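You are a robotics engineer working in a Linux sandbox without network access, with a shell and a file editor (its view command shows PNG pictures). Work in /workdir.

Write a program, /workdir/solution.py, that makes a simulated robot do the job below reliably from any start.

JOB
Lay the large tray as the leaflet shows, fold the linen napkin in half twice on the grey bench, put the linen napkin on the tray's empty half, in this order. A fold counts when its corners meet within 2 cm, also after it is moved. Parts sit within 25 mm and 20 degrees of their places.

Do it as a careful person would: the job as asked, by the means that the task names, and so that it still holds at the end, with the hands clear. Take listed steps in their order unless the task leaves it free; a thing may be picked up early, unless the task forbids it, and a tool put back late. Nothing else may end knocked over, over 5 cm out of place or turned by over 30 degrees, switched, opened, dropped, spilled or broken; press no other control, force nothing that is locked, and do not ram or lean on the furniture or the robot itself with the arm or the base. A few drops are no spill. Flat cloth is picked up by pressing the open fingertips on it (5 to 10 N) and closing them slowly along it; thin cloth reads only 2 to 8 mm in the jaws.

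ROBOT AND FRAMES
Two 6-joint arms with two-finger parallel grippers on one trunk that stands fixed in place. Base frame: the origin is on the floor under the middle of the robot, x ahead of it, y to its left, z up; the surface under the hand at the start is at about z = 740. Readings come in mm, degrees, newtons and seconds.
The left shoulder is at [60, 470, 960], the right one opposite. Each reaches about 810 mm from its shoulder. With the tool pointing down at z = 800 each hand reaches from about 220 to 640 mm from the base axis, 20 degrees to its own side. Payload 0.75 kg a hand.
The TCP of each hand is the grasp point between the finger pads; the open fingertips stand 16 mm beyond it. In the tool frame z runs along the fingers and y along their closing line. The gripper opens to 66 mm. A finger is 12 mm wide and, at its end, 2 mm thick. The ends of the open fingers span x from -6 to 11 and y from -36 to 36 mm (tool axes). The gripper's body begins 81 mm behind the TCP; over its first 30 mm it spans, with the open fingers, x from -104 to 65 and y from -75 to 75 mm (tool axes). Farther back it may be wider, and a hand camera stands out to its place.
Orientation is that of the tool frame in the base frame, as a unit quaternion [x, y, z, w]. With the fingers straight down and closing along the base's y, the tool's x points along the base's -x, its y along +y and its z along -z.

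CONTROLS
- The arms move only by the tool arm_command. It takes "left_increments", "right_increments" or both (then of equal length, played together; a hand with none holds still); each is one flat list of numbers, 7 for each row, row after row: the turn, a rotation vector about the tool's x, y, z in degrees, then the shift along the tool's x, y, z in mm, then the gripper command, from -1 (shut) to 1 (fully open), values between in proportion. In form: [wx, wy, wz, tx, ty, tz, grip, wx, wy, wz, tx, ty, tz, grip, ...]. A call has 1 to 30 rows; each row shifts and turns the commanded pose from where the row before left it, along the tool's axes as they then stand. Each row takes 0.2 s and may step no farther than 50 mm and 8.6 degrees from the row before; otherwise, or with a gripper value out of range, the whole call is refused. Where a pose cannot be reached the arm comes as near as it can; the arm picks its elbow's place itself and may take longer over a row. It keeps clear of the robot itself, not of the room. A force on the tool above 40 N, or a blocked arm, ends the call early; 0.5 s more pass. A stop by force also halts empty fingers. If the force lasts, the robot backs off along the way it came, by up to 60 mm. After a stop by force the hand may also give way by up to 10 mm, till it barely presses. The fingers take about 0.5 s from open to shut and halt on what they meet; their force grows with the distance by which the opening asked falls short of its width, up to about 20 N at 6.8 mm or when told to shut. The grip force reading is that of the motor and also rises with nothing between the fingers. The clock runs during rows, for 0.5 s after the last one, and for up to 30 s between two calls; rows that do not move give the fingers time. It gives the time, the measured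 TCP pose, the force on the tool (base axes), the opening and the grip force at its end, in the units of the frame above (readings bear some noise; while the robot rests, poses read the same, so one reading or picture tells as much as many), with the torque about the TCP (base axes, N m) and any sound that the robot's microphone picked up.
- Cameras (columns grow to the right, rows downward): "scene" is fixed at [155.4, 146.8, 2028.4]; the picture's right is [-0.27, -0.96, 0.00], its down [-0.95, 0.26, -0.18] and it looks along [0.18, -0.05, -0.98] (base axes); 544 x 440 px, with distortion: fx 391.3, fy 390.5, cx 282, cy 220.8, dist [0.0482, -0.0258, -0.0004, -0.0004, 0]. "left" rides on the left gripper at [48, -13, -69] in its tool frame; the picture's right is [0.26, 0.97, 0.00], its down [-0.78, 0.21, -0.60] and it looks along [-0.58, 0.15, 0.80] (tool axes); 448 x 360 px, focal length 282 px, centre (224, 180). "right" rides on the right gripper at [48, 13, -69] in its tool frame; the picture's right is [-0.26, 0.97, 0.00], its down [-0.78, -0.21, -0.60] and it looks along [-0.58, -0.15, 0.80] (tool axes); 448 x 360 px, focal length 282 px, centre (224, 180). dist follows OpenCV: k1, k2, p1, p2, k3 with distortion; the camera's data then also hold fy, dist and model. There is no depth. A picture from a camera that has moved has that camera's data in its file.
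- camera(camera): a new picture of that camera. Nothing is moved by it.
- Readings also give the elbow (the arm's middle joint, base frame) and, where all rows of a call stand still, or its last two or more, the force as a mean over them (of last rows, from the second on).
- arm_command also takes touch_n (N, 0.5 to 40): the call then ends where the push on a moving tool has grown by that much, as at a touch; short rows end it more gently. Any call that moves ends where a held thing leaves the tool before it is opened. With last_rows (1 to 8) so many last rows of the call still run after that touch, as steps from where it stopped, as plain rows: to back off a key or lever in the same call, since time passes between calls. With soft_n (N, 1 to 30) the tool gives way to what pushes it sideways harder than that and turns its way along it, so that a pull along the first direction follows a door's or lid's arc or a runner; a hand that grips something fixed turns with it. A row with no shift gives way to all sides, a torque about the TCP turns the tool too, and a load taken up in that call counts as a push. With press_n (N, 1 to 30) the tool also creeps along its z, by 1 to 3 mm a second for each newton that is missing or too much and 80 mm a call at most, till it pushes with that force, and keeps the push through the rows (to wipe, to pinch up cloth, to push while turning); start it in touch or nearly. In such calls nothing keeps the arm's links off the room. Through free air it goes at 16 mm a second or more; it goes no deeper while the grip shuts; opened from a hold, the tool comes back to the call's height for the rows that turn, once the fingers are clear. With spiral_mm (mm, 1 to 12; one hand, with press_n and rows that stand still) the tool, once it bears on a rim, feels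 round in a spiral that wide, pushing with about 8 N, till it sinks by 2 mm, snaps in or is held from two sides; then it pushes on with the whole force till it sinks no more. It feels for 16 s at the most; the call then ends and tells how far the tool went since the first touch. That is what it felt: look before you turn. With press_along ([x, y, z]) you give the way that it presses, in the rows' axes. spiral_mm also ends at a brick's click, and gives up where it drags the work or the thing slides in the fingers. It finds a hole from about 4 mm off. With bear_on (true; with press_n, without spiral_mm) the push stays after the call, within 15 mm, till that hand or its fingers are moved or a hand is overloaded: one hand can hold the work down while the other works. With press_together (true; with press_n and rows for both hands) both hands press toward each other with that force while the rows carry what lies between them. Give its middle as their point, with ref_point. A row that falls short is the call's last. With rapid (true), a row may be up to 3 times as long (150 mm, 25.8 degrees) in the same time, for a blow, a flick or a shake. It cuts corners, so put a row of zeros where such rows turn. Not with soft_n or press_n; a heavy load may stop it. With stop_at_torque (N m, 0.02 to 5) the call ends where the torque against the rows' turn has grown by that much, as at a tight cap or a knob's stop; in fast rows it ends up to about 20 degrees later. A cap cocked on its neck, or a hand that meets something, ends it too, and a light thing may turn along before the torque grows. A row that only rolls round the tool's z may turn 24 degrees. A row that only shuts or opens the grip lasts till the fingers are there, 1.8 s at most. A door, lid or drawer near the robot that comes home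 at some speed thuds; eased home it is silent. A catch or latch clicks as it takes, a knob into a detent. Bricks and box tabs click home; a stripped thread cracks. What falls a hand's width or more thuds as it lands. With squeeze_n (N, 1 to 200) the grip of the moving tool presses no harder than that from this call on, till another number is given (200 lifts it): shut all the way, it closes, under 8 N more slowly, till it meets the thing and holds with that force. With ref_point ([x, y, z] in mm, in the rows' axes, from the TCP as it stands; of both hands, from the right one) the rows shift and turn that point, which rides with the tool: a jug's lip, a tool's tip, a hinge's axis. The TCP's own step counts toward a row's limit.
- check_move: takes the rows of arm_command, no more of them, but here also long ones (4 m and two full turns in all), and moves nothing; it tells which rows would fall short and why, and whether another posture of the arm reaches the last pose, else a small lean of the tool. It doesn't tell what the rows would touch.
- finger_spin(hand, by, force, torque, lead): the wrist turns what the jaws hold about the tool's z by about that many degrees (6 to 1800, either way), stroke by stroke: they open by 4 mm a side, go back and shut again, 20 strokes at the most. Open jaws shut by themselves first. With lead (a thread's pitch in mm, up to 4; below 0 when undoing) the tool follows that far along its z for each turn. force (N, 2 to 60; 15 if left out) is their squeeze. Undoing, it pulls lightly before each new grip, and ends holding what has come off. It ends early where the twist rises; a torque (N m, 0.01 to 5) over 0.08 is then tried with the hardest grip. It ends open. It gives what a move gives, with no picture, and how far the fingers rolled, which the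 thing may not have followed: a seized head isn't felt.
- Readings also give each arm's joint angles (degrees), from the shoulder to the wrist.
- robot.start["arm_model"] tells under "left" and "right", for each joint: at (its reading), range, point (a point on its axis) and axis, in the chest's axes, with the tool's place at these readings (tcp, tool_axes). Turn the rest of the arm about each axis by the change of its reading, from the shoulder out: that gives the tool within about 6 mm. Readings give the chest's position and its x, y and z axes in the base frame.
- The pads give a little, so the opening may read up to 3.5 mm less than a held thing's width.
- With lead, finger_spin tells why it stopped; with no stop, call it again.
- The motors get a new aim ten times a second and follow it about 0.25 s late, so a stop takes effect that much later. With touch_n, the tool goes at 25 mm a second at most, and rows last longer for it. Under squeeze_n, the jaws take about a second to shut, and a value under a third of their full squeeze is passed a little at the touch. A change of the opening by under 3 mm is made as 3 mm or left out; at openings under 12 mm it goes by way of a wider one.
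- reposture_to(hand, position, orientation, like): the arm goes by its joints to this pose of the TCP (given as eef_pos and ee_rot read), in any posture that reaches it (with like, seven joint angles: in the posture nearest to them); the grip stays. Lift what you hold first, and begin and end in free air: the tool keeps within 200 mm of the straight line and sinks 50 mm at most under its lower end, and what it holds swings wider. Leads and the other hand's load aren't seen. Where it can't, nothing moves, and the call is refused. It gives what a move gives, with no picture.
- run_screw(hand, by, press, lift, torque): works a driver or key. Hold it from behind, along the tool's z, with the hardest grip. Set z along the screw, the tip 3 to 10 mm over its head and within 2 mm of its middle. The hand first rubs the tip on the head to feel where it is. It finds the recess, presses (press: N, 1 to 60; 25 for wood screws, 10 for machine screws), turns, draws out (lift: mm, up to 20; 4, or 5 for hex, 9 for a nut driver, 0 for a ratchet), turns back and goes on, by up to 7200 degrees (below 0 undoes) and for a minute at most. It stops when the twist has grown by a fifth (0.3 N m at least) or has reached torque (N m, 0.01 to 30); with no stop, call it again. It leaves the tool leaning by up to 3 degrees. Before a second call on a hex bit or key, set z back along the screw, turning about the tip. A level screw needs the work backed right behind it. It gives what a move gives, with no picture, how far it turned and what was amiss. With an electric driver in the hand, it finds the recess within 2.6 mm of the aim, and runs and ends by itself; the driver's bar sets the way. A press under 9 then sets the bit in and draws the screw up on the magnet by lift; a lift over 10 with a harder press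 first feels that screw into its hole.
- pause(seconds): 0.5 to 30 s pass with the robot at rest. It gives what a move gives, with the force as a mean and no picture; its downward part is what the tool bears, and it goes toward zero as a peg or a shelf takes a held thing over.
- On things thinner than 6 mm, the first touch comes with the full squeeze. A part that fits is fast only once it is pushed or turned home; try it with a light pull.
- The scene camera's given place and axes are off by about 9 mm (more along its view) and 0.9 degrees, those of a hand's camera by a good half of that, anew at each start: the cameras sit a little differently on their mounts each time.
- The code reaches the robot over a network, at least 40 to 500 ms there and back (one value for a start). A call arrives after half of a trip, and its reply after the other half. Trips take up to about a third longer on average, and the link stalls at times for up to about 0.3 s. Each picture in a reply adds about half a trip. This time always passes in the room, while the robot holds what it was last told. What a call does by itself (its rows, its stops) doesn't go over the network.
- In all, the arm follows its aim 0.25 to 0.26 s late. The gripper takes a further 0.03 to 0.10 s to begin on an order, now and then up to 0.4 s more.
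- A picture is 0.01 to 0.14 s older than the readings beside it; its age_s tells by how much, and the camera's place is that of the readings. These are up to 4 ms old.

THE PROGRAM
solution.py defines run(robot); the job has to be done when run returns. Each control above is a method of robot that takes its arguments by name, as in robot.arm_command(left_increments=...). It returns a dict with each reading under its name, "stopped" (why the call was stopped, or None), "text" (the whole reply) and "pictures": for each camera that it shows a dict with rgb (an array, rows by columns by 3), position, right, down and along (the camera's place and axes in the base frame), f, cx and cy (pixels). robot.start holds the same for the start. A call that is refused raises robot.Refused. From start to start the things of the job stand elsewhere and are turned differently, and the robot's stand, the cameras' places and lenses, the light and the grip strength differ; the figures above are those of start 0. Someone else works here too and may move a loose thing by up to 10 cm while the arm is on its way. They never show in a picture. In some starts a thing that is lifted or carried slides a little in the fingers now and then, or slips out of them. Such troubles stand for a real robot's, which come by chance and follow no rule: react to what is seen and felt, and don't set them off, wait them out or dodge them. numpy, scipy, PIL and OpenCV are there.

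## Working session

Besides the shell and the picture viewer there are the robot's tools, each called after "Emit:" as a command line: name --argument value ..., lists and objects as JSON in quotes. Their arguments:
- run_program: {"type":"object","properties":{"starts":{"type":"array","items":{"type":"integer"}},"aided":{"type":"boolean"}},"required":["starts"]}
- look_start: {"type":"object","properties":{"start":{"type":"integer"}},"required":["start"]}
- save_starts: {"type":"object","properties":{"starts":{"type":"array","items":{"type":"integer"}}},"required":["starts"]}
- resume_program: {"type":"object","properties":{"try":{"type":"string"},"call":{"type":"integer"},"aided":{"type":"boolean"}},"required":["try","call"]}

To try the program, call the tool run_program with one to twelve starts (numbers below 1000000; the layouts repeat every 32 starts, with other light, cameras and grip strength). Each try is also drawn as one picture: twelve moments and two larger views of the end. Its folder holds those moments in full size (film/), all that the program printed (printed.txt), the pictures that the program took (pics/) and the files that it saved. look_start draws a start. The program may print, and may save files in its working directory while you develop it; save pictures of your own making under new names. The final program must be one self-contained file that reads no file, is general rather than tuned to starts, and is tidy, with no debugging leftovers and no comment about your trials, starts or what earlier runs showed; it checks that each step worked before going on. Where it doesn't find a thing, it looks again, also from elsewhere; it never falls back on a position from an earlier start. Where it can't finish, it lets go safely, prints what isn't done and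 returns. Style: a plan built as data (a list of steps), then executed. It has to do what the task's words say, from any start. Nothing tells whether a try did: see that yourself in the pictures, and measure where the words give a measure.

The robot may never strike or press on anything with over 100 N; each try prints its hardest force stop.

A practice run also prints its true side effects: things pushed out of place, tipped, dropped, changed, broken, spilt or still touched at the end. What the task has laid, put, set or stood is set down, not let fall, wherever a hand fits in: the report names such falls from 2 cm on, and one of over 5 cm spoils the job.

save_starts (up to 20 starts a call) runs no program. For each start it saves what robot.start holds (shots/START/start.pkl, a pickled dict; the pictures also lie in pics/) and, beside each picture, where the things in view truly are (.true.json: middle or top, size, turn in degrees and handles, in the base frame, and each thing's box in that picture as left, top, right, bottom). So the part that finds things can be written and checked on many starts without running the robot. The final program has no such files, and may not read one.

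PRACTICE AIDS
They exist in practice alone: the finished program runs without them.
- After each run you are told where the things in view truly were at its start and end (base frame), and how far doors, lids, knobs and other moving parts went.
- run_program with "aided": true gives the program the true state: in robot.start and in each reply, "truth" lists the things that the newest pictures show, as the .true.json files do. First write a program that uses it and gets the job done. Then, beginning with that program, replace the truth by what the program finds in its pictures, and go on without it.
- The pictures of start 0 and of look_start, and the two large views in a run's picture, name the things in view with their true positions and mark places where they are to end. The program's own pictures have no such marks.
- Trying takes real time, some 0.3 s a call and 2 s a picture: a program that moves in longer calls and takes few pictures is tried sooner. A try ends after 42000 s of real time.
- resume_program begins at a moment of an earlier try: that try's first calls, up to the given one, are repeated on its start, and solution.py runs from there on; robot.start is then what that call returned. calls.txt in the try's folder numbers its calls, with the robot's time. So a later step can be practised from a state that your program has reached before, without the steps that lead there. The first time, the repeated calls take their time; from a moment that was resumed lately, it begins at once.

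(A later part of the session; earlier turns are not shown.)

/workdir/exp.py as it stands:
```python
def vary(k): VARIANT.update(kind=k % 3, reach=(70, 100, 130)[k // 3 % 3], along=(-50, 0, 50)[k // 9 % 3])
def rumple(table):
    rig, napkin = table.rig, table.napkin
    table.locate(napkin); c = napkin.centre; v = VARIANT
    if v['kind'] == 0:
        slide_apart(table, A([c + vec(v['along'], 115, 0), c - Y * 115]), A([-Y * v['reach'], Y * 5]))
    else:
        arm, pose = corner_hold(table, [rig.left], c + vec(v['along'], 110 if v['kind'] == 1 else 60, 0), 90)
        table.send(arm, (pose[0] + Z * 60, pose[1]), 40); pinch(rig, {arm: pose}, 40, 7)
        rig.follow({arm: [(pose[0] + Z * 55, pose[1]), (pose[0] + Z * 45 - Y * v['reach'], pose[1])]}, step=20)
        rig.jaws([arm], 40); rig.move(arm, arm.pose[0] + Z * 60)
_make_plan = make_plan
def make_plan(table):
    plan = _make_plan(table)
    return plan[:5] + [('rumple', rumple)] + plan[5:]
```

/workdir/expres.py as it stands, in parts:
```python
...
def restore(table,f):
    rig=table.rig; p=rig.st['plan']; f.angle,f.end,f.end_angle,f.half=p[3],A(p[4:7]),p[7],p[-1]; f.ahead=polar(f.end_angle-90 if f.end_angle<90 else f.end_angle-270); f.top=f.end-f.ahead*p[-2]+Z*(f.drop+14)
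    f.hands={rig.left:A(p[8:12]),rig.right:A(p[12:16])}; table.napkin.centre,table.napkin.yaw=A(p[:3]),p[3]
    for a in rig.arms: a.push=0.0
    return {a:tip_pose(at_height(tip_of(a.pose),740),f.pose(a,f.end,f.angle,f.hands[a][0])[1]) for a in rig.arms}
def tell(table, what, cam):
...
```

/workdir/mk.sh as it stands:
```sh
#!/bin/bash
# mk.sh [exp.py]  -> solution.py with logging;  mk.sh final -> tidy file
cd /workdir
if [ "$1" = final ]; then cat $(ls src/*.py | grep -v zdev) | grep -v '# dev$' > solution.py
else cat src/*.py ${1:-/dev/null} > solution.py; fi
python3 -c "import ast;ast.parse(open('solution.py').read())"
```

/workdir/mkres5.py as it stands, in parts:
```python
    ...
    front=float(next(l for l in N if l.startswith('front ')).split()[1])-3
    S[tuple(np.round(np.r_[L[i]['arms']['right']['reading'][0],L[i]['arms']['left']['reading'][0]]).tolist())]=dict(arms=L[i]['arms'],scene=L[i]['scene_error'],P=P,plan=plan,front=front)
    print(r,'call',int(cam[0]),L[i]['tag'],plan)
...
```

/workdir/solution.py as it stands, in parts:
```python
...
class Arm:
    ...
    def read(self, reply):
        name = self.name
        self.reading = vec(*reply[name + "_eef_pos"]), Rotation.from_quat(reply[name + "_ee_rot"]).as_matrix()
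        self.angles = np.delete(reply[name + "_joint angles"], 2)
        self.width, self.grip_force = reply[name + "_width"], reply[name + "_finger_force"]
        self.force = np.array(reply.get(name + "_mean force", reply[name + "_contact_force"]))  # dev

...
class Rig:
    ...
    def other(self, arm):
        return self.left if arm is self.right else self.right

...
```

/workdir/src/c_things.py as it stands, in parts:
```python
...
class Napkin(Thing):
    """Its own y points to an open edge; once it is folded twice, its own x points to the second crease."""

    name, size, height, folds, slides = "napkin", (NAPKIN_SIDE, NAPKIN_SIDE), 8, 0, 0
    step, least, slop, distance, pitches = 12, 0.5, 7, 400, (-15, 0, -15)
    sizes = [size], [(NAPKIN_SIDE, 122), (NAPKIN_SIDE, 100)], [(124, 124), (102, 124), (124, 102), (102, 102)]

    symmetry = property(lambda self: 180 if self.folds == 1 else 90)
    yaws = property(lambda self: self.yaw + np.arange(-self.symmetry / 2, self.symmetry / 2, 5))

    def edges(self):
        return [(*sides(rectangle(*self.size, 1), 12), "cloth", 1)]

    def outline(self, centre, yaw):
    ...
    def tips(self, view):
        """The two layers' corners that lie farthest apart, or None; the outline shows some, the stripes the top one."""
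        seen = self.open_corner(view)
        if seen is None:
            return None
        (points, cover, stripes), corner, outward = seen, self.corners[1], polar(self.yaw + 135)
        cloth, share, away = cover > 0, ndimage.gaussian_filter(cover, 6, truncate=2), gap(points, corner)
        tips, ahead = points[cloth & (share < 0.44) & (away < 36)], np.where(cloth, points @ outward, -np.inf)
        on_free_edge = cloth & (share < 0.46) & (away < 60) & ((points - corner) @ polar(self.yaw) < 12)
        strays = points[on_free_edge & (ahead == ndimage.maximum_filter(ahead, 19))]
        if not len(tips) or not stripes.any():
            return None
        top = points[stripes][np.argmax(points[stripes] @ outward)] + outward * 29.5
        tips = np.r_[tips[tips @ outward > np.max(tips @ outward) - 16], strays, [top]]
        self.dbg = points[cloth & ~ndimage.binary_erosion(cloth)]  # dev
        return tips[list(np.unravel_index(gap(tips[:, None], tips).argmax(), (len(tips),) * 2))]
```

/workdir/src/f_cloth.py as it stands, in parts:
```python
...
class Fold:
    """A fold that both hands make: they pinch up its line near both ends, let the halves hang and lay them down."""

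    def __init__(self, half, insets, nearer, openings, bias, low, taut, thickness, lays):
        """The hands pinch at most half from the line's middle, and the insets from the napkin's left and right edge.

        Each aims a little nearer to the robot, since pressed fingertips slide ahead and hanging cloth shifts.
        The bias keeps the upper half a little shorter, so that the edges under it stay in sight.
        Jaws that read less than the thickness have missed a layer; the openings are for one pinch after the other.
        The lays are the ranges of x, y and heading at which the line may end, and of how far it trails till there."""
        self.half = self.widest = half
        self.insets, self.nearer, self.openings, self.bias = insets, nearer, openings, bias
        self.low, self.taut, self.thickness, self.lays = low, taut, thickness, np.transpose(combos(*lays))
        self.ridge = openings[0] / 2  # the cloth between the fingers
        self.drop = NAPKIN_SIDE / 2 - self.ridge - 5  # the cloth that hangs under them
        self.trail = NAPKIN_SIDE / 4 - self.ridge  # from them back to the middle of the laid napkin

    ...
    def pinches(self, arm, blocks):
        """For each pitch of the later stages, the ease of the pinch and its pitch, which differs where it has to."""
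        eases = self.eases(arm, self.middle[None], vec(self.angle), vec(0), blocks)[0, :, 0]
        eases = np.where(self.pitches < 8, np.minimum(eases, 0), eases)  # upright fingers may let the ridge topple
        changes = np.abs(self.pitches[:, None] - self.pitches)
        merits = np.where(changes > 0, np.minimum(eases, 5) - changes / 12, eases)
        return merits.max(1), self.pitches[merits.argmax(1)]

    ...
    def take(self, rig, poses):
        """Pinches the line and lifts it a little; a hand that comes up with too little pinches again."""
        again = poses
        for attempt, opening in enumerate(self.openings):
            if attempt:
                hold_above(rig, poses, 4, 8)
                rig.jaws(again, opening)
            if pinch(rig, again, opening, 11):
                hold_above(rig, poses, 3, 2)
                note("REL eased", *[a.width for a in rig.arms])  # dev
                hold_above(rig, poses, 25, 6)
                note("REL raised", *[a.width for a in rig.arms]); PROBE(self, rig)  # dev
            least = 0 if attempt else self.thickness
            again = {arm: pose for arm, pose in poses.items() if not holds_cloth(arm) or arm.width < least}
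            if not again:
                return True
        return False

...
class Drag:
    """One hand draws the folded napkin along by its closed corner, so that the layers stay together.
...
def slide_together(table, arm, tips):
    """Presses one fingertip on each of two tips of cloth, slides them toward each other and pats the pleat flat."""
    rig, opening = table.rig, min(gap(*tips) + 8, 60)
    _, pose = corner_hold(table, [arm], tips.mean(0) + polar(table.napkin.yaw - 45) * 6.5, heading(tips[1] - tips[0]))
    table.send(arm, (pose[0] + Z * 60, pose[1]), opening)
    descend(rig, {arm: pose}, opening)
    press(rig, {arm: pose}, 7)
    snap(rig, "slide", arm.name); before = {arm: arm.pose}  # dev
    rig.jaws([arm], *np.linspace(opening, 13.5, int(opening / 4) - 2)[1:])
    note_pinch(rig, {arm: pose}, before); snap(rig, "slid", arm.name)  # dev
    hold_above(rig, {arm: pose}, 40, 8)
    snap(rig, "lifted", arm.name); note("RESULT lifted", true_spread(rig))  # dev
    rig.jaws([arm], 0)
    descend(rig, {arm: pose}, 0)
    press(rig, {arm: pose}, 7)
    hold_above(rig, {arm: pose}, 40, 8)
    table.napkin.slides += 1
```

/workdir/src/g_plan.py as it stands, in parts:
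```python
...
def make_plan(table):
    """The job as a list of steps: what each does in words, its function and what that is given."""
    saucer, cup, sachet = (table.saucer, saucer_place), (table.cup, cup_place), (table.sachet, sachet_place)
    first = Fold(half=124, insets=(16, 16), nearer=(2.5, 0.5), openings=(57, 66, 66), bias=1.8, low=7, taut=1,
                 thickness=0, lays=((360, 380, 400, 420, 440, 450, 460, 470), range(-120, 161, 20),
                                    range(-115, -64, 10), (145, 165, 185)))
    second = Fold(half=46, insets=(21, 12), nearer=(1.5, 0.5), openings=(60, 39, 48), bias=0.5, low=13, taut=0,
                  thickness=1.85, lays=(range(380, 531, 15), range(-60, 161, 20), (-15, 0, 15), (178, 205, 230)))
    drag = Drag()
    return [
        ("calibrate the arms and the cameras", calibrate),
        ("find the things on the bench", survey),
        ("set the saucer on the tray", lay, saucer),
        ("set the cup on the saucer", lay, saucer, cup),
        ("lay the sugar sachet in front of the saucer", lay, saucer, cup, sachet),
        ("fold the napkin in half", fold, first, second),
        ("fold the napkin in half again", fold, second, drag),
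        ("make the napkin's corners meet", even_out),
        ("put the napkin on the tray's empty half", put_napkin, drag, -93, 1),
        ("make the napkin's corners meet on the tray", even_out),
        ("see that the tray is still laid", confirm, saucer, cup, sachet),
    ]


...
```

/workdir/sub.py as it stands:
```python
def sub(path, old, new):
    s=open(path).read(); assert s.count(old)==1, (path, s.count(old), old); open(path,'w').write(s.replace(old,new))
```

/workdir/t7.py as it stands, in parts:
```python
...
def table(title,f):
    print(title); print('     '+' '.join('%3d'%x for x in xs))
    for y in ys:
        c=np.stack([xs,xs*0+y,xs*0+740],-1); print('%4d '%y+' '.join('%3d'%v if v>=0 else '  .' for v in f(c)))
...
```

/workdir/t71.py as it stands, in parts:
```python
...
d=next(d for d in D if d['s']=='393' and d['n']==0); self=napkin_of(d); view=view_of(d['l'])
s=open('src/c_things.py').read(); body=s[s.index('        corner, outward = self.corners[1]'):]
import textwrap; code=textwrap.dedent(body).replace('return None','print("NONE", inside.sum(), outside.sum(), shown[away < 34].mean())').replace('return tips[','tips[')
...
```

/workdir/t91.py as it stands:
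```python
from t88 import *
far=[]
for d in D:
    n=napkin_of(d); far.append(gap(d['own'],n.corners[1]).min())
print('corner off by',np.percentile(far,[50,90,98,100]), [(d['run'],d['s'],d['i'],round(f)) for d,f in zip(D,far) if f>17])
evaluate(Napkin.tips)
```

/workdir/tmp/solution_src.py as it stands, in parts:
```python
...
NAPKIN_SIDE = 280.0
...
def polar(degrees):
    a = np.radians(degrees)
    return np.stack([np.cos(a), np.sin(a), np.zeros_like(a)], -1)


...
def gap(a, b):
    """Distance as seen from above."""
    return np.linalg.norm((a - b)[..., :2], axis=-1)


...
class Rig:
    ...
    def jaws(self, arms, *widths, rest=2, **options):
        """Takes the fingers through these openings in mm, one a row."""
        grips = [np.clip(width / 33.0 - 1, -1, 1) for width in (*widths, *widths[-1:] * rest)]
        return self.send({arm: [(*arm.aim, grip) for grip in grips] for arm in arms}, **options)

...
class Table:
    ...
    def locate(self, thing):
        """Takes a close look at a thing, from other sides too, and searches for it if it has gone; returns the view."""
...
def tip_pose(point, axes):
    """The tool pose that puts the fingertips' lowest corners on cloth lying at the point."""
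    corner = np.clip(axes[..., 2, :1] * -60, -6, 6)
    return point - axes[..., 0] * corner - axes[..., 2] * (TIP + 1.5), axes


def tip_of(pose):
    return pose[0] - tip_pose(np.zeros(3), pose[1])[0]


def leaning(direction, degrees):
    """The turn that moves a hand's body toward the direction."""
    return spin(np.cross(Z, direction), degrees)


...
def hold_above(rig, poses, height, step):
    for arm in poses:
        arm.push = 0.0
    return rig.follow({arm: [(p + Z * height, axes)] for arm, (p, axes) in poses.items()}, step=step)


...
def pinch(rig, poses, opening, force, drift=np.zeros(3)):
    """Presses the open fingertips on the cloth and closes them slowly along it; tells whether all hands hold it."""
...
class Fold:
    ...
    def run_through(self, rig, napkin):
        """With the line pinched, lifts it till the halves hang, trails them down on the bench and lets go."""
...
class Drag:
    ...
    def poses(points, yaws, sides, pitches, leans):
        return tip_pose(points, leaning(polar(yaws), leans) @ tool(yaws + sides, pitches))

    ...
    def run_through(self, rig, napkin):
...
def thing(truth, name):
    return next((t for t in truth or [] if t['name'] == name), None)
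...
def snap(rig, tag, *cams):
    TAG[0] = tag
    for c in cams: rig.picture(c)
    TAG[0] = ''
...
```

```bash
cd /workdir && python3 - <<'EOF'
from sub import sub
p='src/c_things.py'
sub(p,'''    name, size, height, folds, slides = "napkin", (NAPKIN_SIDE, NAPKIN_SIDE), 8, 0, 0
''','''    name, size, height, folds, slides = "napkin", (NAPKIN_SIDE, NAPKIN_SIDE), 8, 0, 0
    scatter = 60  # how far from the open corner a layer's tip may lie
''')
sub(p,'(share < 0.46) & (away < 60) &','(share < 0.46) & (away < self.scatter) &')
sub(p,'''        tips = np.r_[tips[tips @ outward > np.max(tips @ outward) - 16], strays, [top]]
''','''        top = points[cloth][gap(points[cloth], top).argmin()]
        tips = np.r_[tips[tips @ outward > np.max(tips @ outward) - 16], strays, [top]]
''')
sub('src/f_cloth.py','''    table.napkin.slides += 1
''','''    table.napkin.slides += 1
    table.napkin.scatter = opening
''')
EOF
sed -n '/plan fold/,$p' runs/084_start1295/notes.txt | grep  "pinch\|REL\|napkin seen\|plan fold" | cut -c1-120 | head -16; python3 vw.py 084 1295 3 1.1 pinch
```

```text
plan fold [445.8  50.1 740. ] 93.14 to [420.  60. 740.] 15.0 [  8.   8.  30. -30.] [12. 12. 30. 30.] ease 7.6 run 165.0 
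REL pinch l level 0.2 0.1 shift 0.7 1.5 z 0.4 F 16 w 1.6 None
REL pinch r level -0.0 0.1 shift 0.4 1.0 z 0.6 F 17 w 0.0 None
pic 53 left pinch None
pic 54 right pinch None
  napkin pinch [[335, 184, 740], [347, -96, 740], [569, -81, 740], [547, 198, 740]] 751.0 0.8 [[335, 184], [347, -96], [
REL pinch r level 0.0 -0.4 shift 0.9 -0.8 z 0.9 F 12 w 2.0 None
pic 55 right pinch None
  napkin pinch [[329, 164, 740], [402, -106, 742], [552, -84, 740], [542, 196, 740]] 758.0 0.69 [[329, 164], [402, -106]
REL eased 1.6 1.8
REL raised 1.6 1.8
REL up 1.6 1.8 None
REL laid 1.6 1.8 None
  napkin seen [[541, 164, 741], [272, 90, 741], [277, 129, 740], [554, 170, 740]] 759.0 0.42 [[277, 129], [296, 25], [56
  napkin seen [[541, 164, 741], [272, 90, 741], [277, 129, 740], [554, 170, 740]] 759.0 0.42 [[277, 129], [296, 25], [56
plan fold [421.6  93.5 740. ] 98.84 to [470.  40. 740.] 75.0 [36. 36. 30.  0.] [40. 40. 30. 20.] ease 9.0 run 230.0 half
```

View /workdir/tmp/a.png

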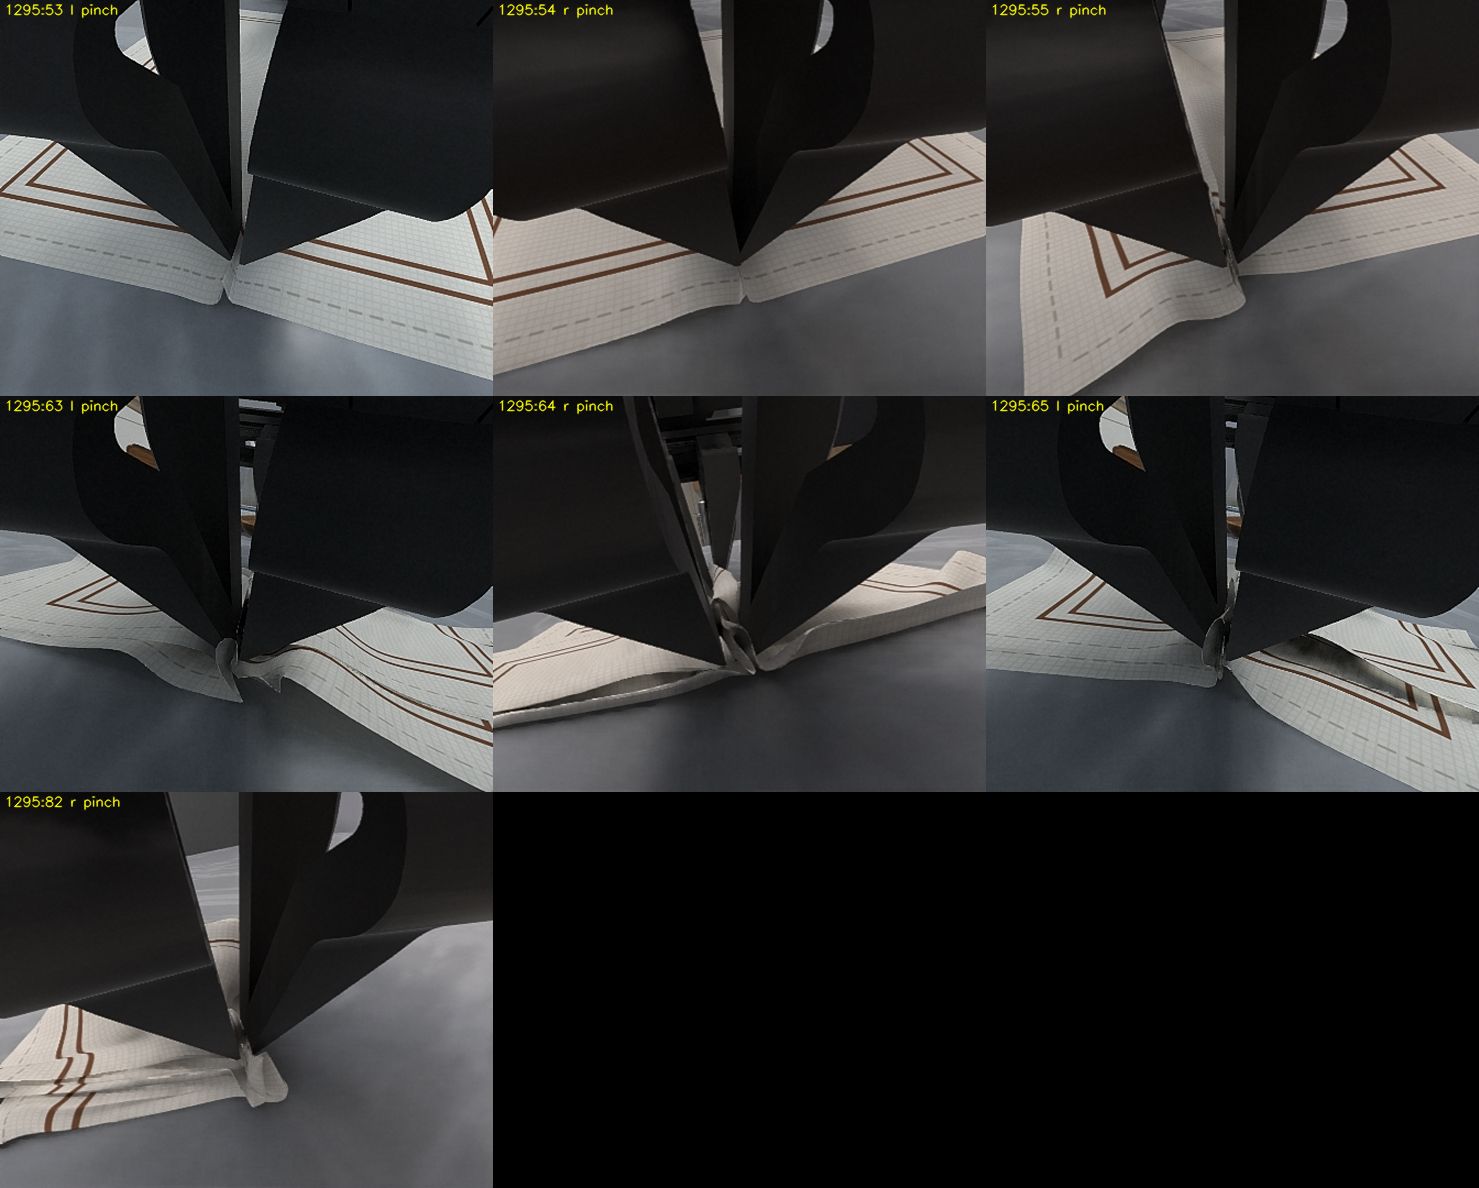

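```bash
cd /workdir && cat > bodyD.py <<'EOF'
def tell(table, what, cam):
    snap(table.rig, what, cam); t=thing(table.rig.truth,'linen napkin')
    if t: c=A(t['own_corners']); print(what, c[:,:2].astype(int).tolist(), [a.width for a in table.rig.arms], round(gap(c[0],c[3])), round(gap(c[1],c[2])))
def retry(table,f):
    rig=table.rig; poses=restore(table,f)
    if all(map(holds_cloth,rig.arms)): hold_above(rig,poses,3,2); hold_above(rig,poses,25,6)
    arm=min(rig.arms,key=lambda a:a.width); far=polar(f.angle-90)
    hold_above(rig,poses,4,8); rig.jaws([arm],OPEN)
    p,axes=poses[arm]; q=tip_pose(tip_of(poses[arm])+far*SHIFT,leaning(far,TILT)@axes)
    pinch(rig,{arm:q},OPEN,11); tell(table,'pinched',arm.name)
    poses[arm]=q; hold_above(rig,poses,3,2); hold_above(rig,poses,25,6)
    f.run_through(rig,table.napkin); table.locate(table.napkin); tell(table,'folded','right')
OPEN,SHIFT,TILT=66,12,0
_make_plan=make_plan
def make_plan(table):
    plan=_make_plan(table); return [('fold the napkin in half',retry,plan[5][2])]
EOF
python3 mkres5.py bodyD.py 081:1231:52 078:1209:54 084:1295:54 | cut -c1-40 && ./mk.sh expres.py
```

```text
runs/081_start1231 call 156 pinch [452.7
runs/078_start1209 call 160 pinch [492.8
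runs/084_start1295 call 163 pinch [445.8
```

Emit:
resume_program --try "081_start1231" --call 156 --aided true

```text
start 1231: the program ran to its end; ended at 377 s after 27 calls; force stops 0; side effects: none; picture: runs/085_start1231/film.png
truly, at the start (base frame, mm): green saucer middle [418.0, 281.0, 751.0], turned 174.0 degrees; green cup middle [701.0, 187.0, 771.0], turned 86.0 degrees; sugar sachet middle [621.0, -116.0, 781.0], turned -87.0 degrees; linen napkin middle [450.0, 50.0, 740.0], its own corners [[305.0, 185.0, 740.0], [315.0, -95.0, 740.0], [595.0, -85.0, 740.0], [585.0, 195.0, 740.0]], 100% lying open; grey bench top [610.0, -50.0, 740.0], turned -90.0 degrees; tray's empty half top [440.0, -232.0, 748.0], turned -90.0 degrees; brass finial middle [450.0, -1040.0, 775.0], turned -90.0 degrees; brass finial middle [500.0, -1040.0, 775.0], turned -90.0 degrees; dark post middle [500.0, -1090.0, 830.0], turned -90.0 degrees
truly, at the end (base frame, mm): green saucer middle [475.0, -395.0, 759.0], turned 172.0 degrees; green cup middle [456.0, -395.0, 786.0], turned -171.0 degrees; sugar sachet middle [359.0, -400.0, 750.0], turned 1.0 degrees; linen napkin middle [405.0, 41.0, 744.0], its own corners [[545.0, 106.0, 740.0], [265.0, 107.0, 741.0], [273.0, 105.0, 740.0], [551.0, 71.0, 740.0]], 41% lying open; grey bench top [610.0, -50.0, 740.0], turned -90.0 degrees; tray's empty half top [440.0, -232.0, 748.0], turned -90.0 degrees; large wooden tray middle [440.0, -315.0, 748.0], turned -90.0 degrees
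pinched [[364, 194], [358, -86], [572, -73], [517, 201]] [1.6, 1.6] 153 214
folded [[545, 106], [265, 107], [273, 105], [551, 71]] [13.7, 66.0] 36 8
```

Emit:
resume_program --try "078_start1209" --call 160 --aided true

```text
start 1209: the program ran to its end; ended at 416 s after 29 calls; force stops 0; side effects: none; picture: runs/086_start1209/film.png
truly, at the start (base frame, mm): green saucer middle [378.0, 326.0, 751.0], turned 154.0 degrees; green cup middle [580.0, 347.0, 771.0], turned -50.0 degrees; sugar sachet middle [618.0, -240.0, 781.0], turned -82.0 degrees; linen napkin middle [491.0, 11.0, 740.0], its own corners [[333.0, 131.0, 740.0], [371.0, -147.0, 740.0], [649.0, -109.0, 740.0], [611.0, 169.0, 740.0]], 100% lying open; grey bench top [610.0, -100.0, 740.0], turned -90.0 degrees; tray's empty half top [440.0, -282.0, 748.0], turned -90.0 degrees; microwave timer dial middle [600.0, 876.0, 1007.0], turned to 0.0 degrees (shut 0.0, open 300.0)
truly, at the end (base frame, mm): green saucer middle [473.0, -446.0, 759.0], turned 157.0 degrees; green cup middle [453.0, -447.0, 786.0], turned 175.0 degrees; sugar sachet middle [357.0, -450.0, 750.0], turned 179.0 degrees; linen napkin middle [435.0, 65.0, 743.0], its own corners [[568.0, 145.0, 740.0], [289.0, 118.0, 740.0], [295.0, 108.0, 740.0], [575.0, 115.0, 741.0]], 42% lying open; grey bench top [610.0, -100.0, 740.0], turned -90.0 degrees; tray's empty half top [440.0, -282.0, 748.0], turned -90.0 degrees; large wooden tray middle [440.0, -365.0, 748.0], turned -90.0 degrees
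truly, parts that move: microwave timer dial turns from 0 (shut) to 300 (open) degrees: 0 at the start, 0 to 0 on the way, 0 at the end
pinched [[395, 142], [415, -138], [626, -104], [547, 165]] [1.8, 2.0] 154 214
folded [[568, 145], [289, 118], [295, 108], [575, 115]] [13.8, 66.0] 31 12
```

Emit:
resume_program --try "084_start1295" --call 163 --aided true

```text
start 1295: the program ran to its end; ended at 407 s after 26 calls; force stops 0; side effects: none; picture: runs/087_start1295/film.png
truly, at the start (base frame, mm): green saucer middle [418.0, 281.0, 751.0], turned 174.0 degrees; green cup middle [701.0, 187.0, 771.0], turned 86.0 degrees; sugar sachet middle [621.0, -116.0, 781.0], turned -87.0 degrees; linen napkin middle [450.0, 50.0, 740.0], its own corners [[305.0, 185.0, 740.0], [315.0, -95.0, 740.0], [595.0, -85.0, 740.0], [585.0, 195.0, 740.0]], 100% lying open; grey bench top [610.0, -50.0, 740.0], turned -90.0 degrees; tray's empty half top [440.0, -232.0, 748.0], turned -90.0 degrees; large wooden tray middle [440.0, -315.0, 748.0], turned -90.0 degrees; sugar holder middle [621.0, -116.0, 752.0], turned -87.0 degrees; leaflet middle [793.0, -252.0, 873.0], turned -96.0 degrees
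truly, at the end (base frame, mm): green saucer middle [477.0, -398.0, 759.0], turned 174.0 degrees; green cup middle [459.0, -400.0, 786.0], turned -174.0 degrees; sugar sachet middle [361.0, -399.0, 750.0], turned 0.0 degrees; linen napkin middle [424.0, 72.0, 744.0], its own corners [[550.0, 163.0, 740.0], [278.0, 110.0, 761.0], [281.0, 97.0, 757.0], [555.0, 126.0, 740.0]], 41% lying open; grey bench top [610.0, -50.0, 740.0], turned -90.0 degrees; tray's empty half top [440.0, -232.0, 748.0], turned -90.0 degrees; large wooden tray middle [440.0, -315.0, 748.0], turned -90.0 degrees
pinched [[331, 173], [389, -97], [532, -92], [548, 188]] [1.6, 1.8] 218 143
folded [[550, 163], [278, 110], [281, 97], [555, 126]] [13.6, 65.6] 37 13
```

```bash
cd /workdir && sed -i 's/^OPEN,SHIFT,TILT=.*/OPEN,SHIFT,TILT=66,5,0/' bodyD.py && python3 mkres5.py bodyD.py 081:1231:52 078:1209:54 084:1295:54 >/dev/null && ./mk.sh expres.py
```

```text
(no output)
```

Emit:
resume_program --try "081_start1231" --call 156 --aided true

```text
start 1231: the program ran to its end; ended at 382 s after 27 calls; force stops 0; side effects: none; picture: runs/088_start1231/film.png
truly, at the start (base frame, mm): green saucer middle [418.0, 281.0, 751.0], turned 174.0 degrees; green cup middle [701.0, 187.0, 771.0], turned 86.0 degrees; sugar sachet middle [621.0, -116.0, 781.0], turned -87.0 degrees; linen napkin middle [450.0, 50.0, 740.0], its own corners [[305.0, 185.0, 740.0], [315.0, -95.0, 740.0], [595.0, -85.0, 740.0], [585.0, 195.0, 740.0]], 100% lying open; grey bench top [610.0, -50.0, 740.0], turned -90.0 degrees; tray's empty half top [440.0, -232.0, 748.0], turned -90.0 degrees; brass finial middle [450.0, -1040.0, 775.0], turned -90.0 degrees; brass finial middle [500.0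, -1040.0, 775.0], turned -90.0 degrees; dark post middle [500.0, -1090.0, 830.0], turned -90.0 degrees
truly, at the end (base frame, mm): green saucer middle [475.0, -395.0, 759.0], turned 172.0 degrees; green cup middle [456.0, -395.0, 786.0], turned -171.0 degrees; sugar sachet middle [359.0, -400.0, 750.0], turned 1.0 degrees; linen napkin middle [403.0, 44.0, 743.0], its own corners [[549.0, 91.0, 745.0], [270.0, 102.0, 741.0], [261.0, 108.0, 740.0], [541.0, 105.0, 740.0]], 41% lying open; grey bench top [610.0, -50.0, 740.0], turned -90.0 degrees; tray's empty half top [440.0, -232.0, 748.0], turned -90.0 degrees; large wooden tray middle [440.0, -315.0, 748.0], turned -90.0 degrees
pinched [[376, 198], [358, -82], [573, -75], [531, 202]] [1.6, 1.6] 155 215
folded [[549, 91], [270, 102], [261, 108], [541, 105]] [13.7, 66.0] 16 11
```

Emit:
resume_program --try "078_start1209" --call 160 --aided true

```text
start 1209: the program ran to its end; ended at 414 s after 29 calls; force stops 0; side effects: none; picture: runs/089_start1209/film.png
truly, at the start (base frame, mm): green saucer middle [378.0, 326.0, 751.0], turned 154.0 degrees; green cup middle [580.0, 347.0, 771.0], turned -50.0 degrees; sugar sachet middle [618.0, -240.0, 781.0], turned -82.0 degrees; linen napkin middle [491.0, 11.0, 740.0], its own corners [[333.0, 131.0, 740.0], [371.0, -147.0, 740.0], [649.0, -109.0, 740.0], [611.0, 169.0, 740.0]], 100% lying open; grey bench top [610.0, -100.0, 740.0], turned -90.0 degrees; tray's empty half top [440.0, -282.0, 748.0], turned -90.0 degrees; microwave timer dial middle [600.0, 876.0, 1007.0], turned to 0.0 degrees (shut 0.0, open 300.0)
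truly, at the end (base frame, mm): green saucer middle [473.0, -446.0, 759.0], turned 157.0 degrees; green cup middle [453.0, -447.0, 786.0], turned 175.0 degrees; sugar sachet middle [357.0, -450.0, 750.0], turned 179.0 degrees; linen napkin middle [425.0, 72.0, 743.0], its own corners [[552.0, 159.0, 741.0], [276.0, 115.0, 741.0], [283.0, 105.0, 740.0], [561.0, 136.0, 742.0]], 41% lying open; grey bench top [610.0, -100.0, 740.0], turned -90.0 degrees; tray's empty half top [440.0, -282.0, 748.0], turned -90.0 degrees; large wooden tray middle [440.0, -365.0, 748.0], turned -90.0 degrees
truly, parts that move: microwave timer dial turns from 0 (shut) to 300 (open) degrees: 0 at the start, 0 to 0 on the way, 0 at the end
pinched [[395, 144], [410, -136], [621, -102], [546, 167]] [1.8, 2.0] 153 214
folded [[552, 159], [276, 115], [283, 105], [561, 136]] [13.8, 66.0] 25 12
```

Emit:
resume_program --try "084_start1295" --call 163 --aided true

```text
start 1295: the program ran to its end; ended at 409 s after 26 calls; force stops 0; side effects: none; picture: runs/090_start1295/film.png
truly, at the start (base frame, mm): green saucer middle [418.0, 281.0, 751.0], turned 174.0 degrees; green cup middle [701.0, 187.0, 771.0], turned 86.0 degrees; sugar sachet middle [621.0, -116.0, 781.0], turned -87.0 degrees; linen napkin middle [450.0, 50.0, 740.0], its own corners [[305.0, 185.0, 740.0], [315.0, -95.0, 740.0], [595.0, -85.0, 740.0], [585.0, 195.0, 740.0]], 100% lying open; grey bench top [610.0, -50.0, 740.0], turned -90.0 degrees; tray's empty half top [440.0, -232.0, 748.0], turned -90.0 degrees; large wooden tray middle [440.0, -315.0, 748.0], turned -90.0 degrees; sugar holder middle [621.0, -116.0, 752.0], turned -87.0 degrees; leaflet middle [793.0, -252.0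, 873.0], turned -96.0 degrees
truly, at the end (base frame, mm): green saucer middle [477.0, -398.0, 759.0], turned 174.0 degrees; green cup middle [459.0, -400.0, 786.0], turned -174.0 degrees; sugar sachet middle [361.0, -399.0, 750.0], turned 0.0 degrees; linen napkin middle [423.0, 75.0, 744.0], its own corners [[547.0, 166.0, 740.0], [274.0, 110.0, 753.0], [278.0, 105.0, 748.0], [554.0, 130.0, 740.0]], 40% lying open; grey bench top [610.0, -50.0, 740.0], turned -90.0 degrees; tray's empty half top [440.0, -232.0, 748.0], turned -90.0 degrees; large wooden tray middle [440.0, -315.0, 748.0], turned -90.0 degrees
pinched [[331, 172], [386, -100], [536, -92], [548, 188]] [1.6, 1.8] 218 150
folded [[547, 166], [274, 110], [278, 105], [554, 130]] [13.6, 65.6] 37 6
```

```bash
cd /workdir && sed -e "s/S\[tuple(np.round/later=L[next(k for k in range(i,len(L)) if L[k]['tag']=='pinch')]; tips={n:tip_of(arm_of(later,n).pose) for n in ('left','right')}; sh=[float(l.split()[8]) for l in N if l.startswith('REL pinch')][:2]\n    S[tuple(np.round/" -e "s/plan=plan,front=front)/plan=plan,front=front,tips=tips,sh=sh)/" -e "s/tip_pose(at_height(tip_of(a.pose),740),/tip_pose(at_height(rig.st['tips'][a.name],740)-polar(f.angle-90)*rig.st['sh'][a is rig.right],/" mkres5.py > mkres6.py && cat > bodyE.py <<'EOF'
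def tell(table, what, cam):
    snap(table.rig, what, cam); t=thing(table.rig.truth,'linen napkin')
    if t: c=A(t['own_corners']); print(what, c[:,:2].astype(int).tolist(), [a.width for a in table.rig.arms])
def retry(table,f):
    rig=table.rig; poses=restore(table,f)
    pinch(rig,poses,57,11); tell(table,'pinched','left'); print([l for l in NOTES if l.startswith('REL')])
    hold_above(rig,poses,3,2); hold_above(rig,poses,25,6); print([a.width for a in rig.arms])
def let_go_safely(table): pass
_make_plan=make_plan
def make_plan(table):
    plan=_make_plan(table); return [('pinch',retry,plan[5][2])]
EOF
python3 mkres6.py bodyE.py 081:1231:50 078:1209:52 084:1295:52 | cut -c1-50 && ./mk.sh expres.py
```

```text
runs/081_start1231 call 148 hover napkin [452.7, 5
runs/078_start1209 call 152 hover napkin [492.8, 4
runs/084_start1295 call 155 hover napkin [445.8, 5
```

Emit:
resume_program --try "081_start1231" --call 148 --aided true

```text
start 1231: the program ran to its end; ended at 336 s after 12 calls; force stops 0; side effects: linen napkin is still touched; picture: runs/091_start1231/film.png
truly, at the start (base frame, mm): green saucer middle [418.0, 281.0, 751.0], turned 174.0 degrees; green cup middle [701.0, 187.0, 771.0], turned 86.0 degrees; sugar sachet middle [621.0, -116.0, 781.0], turned -87.0 degrees; linen napkin middle [450.0, 50.0, 740.0], its own corners [[305.0, 185.0, 740.0], [315.0, -95.0, 740.0], [595.0, -85.0, 740.0], [585.0, 195.0, 740.0]], 100% lying open; grey bench top [610.0, -50.0, 740.0], turned -90.0 degrees; tray's empty half top [440.0, -232.0, 748.0], turned -90.0 degrees; brass finial middle [450.0, -1040.0, 775.0], turned -90.0 degrees; brass finial middle [500.0, -1040.0, 775.0], turned -90.0 degrees; dark post middle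 [500.0, -1090.0, 830.0], turned -90.0 degrees
truly, at the end (base frame, mm): green saucer middle [475.0, -395.0, 759.0], turned 172.0 degrees; green cup middle [456.0, -395.0, 786.0], turned -171.0 degrees; sugar sachet middle [359.0, -400.0, 750.0], turned 1.0 degrees; linen napkin middle [454.0, 50.0, 748.0], its own corners [[350.0, 186.0, 740.0], [364.0, -94.0, 740.0], [564.0, -83.0, 740.0], [543.0, 196.0, 740.0]], 73% lying open; grey bench top [610.0, -50.0, 740.0], turned -90.0 degrees; tray's empty half top [440.0, -232.0, 748.0], turned -90.0 degrees; sugar holder middle [620.0, -117.0, 752.0], turned -88.0 degrees; large wooden tray middle [440.0, -315.0, 748.0], turned -90.0 degrees; leaflet middle [793.0, -252.0, 873.0], turned -96.0 degrees
pinched [[338, 183], [362, -95], [574, -82], [557, 198]] [1.6, 2.7]
['REL pinch l level 0.1 0.4 shift 0.0 -0.0 z -0.1 F 17 w 1.6 None', 'REL pinch r level -0.0 -0.0 shift 0.8 0.4 z -0.0 F 15 w 2.7 None']
[1.6, 1.6]
```

Emit:
resume_program --try "078_start1209" --call 152 --aided true

```text
start 1209: the program ran to its end; ended at 359 s after 12 calls; force stops 0; side effects: linen napkin is still touched; picture: runs/092_start1209/film.png
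truly, at the start (base frame, mm): green saucer middle [378.0, 326.0, 751.0], turned 154.0 degrees; green cup middle [580.0, 347.0, 771.0], turned -50.0 degrees; sugar sachet middle [618.0, -240.0, 781.0], turned -82.0 degrees; linen napkin middle [491.0, 11.0, 740.0], its own corners [[333.0, 131.0, 740.0], [371.0, -147.0, 740.0], [649.0, -109.0, 740.0], [611.0, 169.0, 740.0]], 100% lying open; grey bench top [610.0, -100.0, 740.0], turned -90.0 degrees; tray's empty half top [440.0, -282.0, 748.0], turned -90.0 degrees; microwave timer dial middle [600.0, 876.0, 1007.0], turned to 0.0 degrees (shut 0.0, open 300.0)
truly, at the end (base frame, mm): green saucer middle [473.0, -446.0, 759.0], turned 157.0 degrees; green cup middle [453.0, -447.0, 786.0], turned 175.0 degrees; sugar sachet middle [357.0, -450.0, 750.0], turned 179.0 degrees; linen napkin middle [487.0, 8.0, 749.0], its own corners [[360.0, 127.0, 740.0], [416.0, -148.0, 740.0], [614.0, -112.0, 740.0], [561.0, 163.0, 740.0]], 75% lying open; sugar holder middle [615.0, -241.0, 752.0], turned -82.0 degrees; large wooden tray middle [440.0, -365.0, 748.0], turned -90.0 degrees; leaflet middle [783.0, -435.0, 873.0], turned -84.0 degrees
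truly, parts that move: microwave timer dial turns from 0 (shut) to 300 (open) degrees: 0 at the start, 0 to 0 on the way, 0 at the end
pinched [[359, 128], [405, -148], [624, -114], [578, 163]] [2.2, 3.5]
['REL pinch l level 0.1 0.2 shift 1.2 1.5 z 0.2 F 18 w 2.2 None', 'REL pinch r level 0.2 -0.1 shift 1.0 -0.1 z -0.3 F 16 w 3.5 None']
[2.0, 1.8]
```

Emit:
resume_program --try "084_start1295" --call 155 --aided true

```text
start 1295: the program ran to its end; ended at 362 s after 12 calls; force stops 0; side effects: linen napkin is still touched; picture: runs/093_start1295/film.png
truly, at the start (base frame, mm): green saucer middle [418.0, 281.0, 751.0], turned 174.0 degrees; green cup middle [701.0, 187.0, 771.0], turned 86.0 degrees; sugar sachet middle [621.0, -116.0, 781.0], turned -87.0 degrees; linen napkin middle [450.0, 50.0, 740.0], its own corners [[305.0, 185.0, 740.0], [315.0, -95.0, 740.0], [595.0, -85.0, 740.0], [585.0, 195.0, 740.0]], 100% lying open; grey bench top [610.0, -50.0, 740.0], turned -90.0 degrees; tray's empty half top [440.0, -232.0, 748.0], turned -90.0 degrees; large wooden tray middle [440.0, -315.0, 748.0], turned -90.0 degrees; sugar holder middle [621.0, -116.0, 752.0], turned -87.0 degrees; leaflet middle [793.0, -252.0, 873.0], turned -96.0 degrees
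truly, at the end (base frame, mm): green saucer middle [477.0, -398.0, 759.0], turned 174.0 degrees; green cup middle [459.0, -400.0, 786.0], turned -174.0 degrees; sugar sachet middle [361.0, -399.0, 750.0], turned 0.0 degrees; linen napkin middle [447.0, 48.0, 747.0], its own corners [[336.0, 185.0, 740.0], [345.0, -95.0, 740.0], [562.0, -88.0, 740.0], [549.0, 192.0, 740.0]], 79% lying open; grey bench top [610.0, -50.0, 740.0], turned -90.0 degrees; tray's empty half top [440.0, -232.0, 748.0], turned -90.0 degrees; sugar holder middle [619.0, -117.0, 752.0], turned -87.0 degrees; large wooden tray middle [440.0, -315.0, 748.0], turned -90.0 degrees; leaflet middle [793.0, -252.0, 873.0], turned -96.0 degrees
pinched [[334, 186], [347, -94], [571, -84], [556, 196]] [2.0, 1.6]
['REL pinch l level 0.2 0.2 shift 1.1 2.0 z 0.3 F 16 w 2.0 None', 'REL pinch r level -0.2 -0.0 shift 0.9 2.6 z 0.8 F 16 w 1.6 None']
[1.8, 1.6]
```

```bash
cd /workdir && python3 - <<'EOF'
from sub import sub
p='src/f_cloth.py'
sub(p,'nearer, openings, bias, low, taut, thickness, lays):','nearer, grips, bias, low, taut, thickness, lays):')
sub(p,'''        The bias keeps the upper half a little shorter, so that the edges under it stay in sight.
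        Jaws that read less than the thickness have missed a layer; the openings are for one pinch after the other.
''','''        The grips are for one pinch after the other: how wide the fingers open and how much farther away they aim.
        The bias keeps the upper half a little shorter, so that the edges under it stay in sight.
        Jaws that read less than the thickness have missed a layer.
''')
sub(p,'self.openings, self.bias = insets, nearer, openings, bias','self.grips, self.bias = insets, nearer, grips, bias')
sub(p,'self.ridge = openings[0] / 2','self.ridge = grips[0][0] / 2')
sub(p,'for attempt, opening in enumerate(self.openings):','for attempt, (opening, farther) in enumerate(self.grips):')
sub(p,'''            if pinch(rig, again, opening, 11):''','''            if pinch(rig, {arm: (p + X * farther, axes) for arm, (p, axes) in again.items()}, opening, 11):''')
sub(p,'  # upright fingers may let the ridge topple','  # slanted fingers get a better ridge')
p='src/g_plan.py'
s=open(p).read(); a=s.index('    first = Fold('); b=s.index('    drag = Drag()')
s=s[:a]+'''    first = Fold(half=124, insets=(16, 16), nearer=(2.5, 0.5), grips=((57, 0), (66, 4), (66, 4)),
                 bias=1.8, low=7, taut=1, thickness=0,
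                 lays=((360, 380, 400, 420, 440, 450, 460, 470), range(-120, 161, 20), range(-115, -64, 10),
                       (145, 165, 185)))
    second = Fold(half=46, insets=(21, 12), nearer=(1.5, 0.5), grips=((60, 0), (39, 0), (48, 0)),
                  bias=0.5, low=13, taut=0, thickness=1.85,
                  lays=(range(380, 531, 15), range(-60, 161, 20), (-15, 0, 15), (178, 205, 230)))
'''+s[b:]
open(p,'w').write(s)
EOF
./mk.sh && timeout 500 python3 dry2.py 0 4 && python3 t91.py && ./mk.sh final && awk 'length>120' solution.py; wc solution.py; grep -n "note(\|snap(\|TAG\|truth\|open(\|pickle" solution.py; python3 -m pyflakes solution.py 2>&1 | head; rm -rf src_094; cp -r src src_094
```

```text
0 [610, 0] [-160, 100] sau10 sau8 cup12 cup9 sug4 fol4 fol3 drag8
1 [560, -50] [-156, 91] sau10 sau8 cup10 cup9 sug4 fol8 fol9 drag7
2 [610, -150] [-178, 119] sau10 sau9 cup14 cup9 sug4 fol4 fol2 drag6
3 [610, -250] [-141, 95] sau10 sau10 cup15 cup9 sug4 fol3 fol8 drag8
corner off by [ 5.4 15.2 24.7 41.5] [('039', '206', 35, 18), ('040', '233', 36, 23), ('046', '292', 35, 19), ('046', '292', 38, 25), ('046', '292', 41, 21), ('046', '292', 44, 20), ('046', '299', 36, 18), ('053', '327', 77, 22), ('059', '393', 67, 29), ('059', '393', 69, 28), ('059', '393', 71, 28), ('059', '393', 73, 28), ('059', '394', 70, 19), ('068', '498', 68, 23), ('068', '498', 71, 21), ('068', '498', 74, 20), ('068', '498', 80, 18), ('070', '26', 67, 20), ('078', '1204', 66, 17), ('078', '1209', 83, 42), ('078', '1209', 87, 32), ('078', '1209', 91, 27), ('078', '1209', 95, 24), ('078', '1209', 99, 22), ('080', '1216', 67, 18), ('084', '1295', 70, 25), ('084', '1295', 74, 27), ('084', '1295', 78, 23), ('084', '1307', 66, 18)]
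none 0 pct [-18.7  -6.3  -3.1   0.5   2.4   3.5   9.3] rms 4.58
14 missed(>19.5) 7 of 94  needless(<16) 53 of 249
15 missed(>19.5) 7 of 94  needless(<16) 42 of 249
16 missed(>19.5) 11 of 94  needless(<16) 22 of 249
17 missed(>19.5) 13 of 94  needless(<16) 14 of 249
18 missed(>19.5) 17 of 94  needless(<16) 8 of 249
 1676 10941 85191 solution.py
python3.13: No module named pyflakes
```

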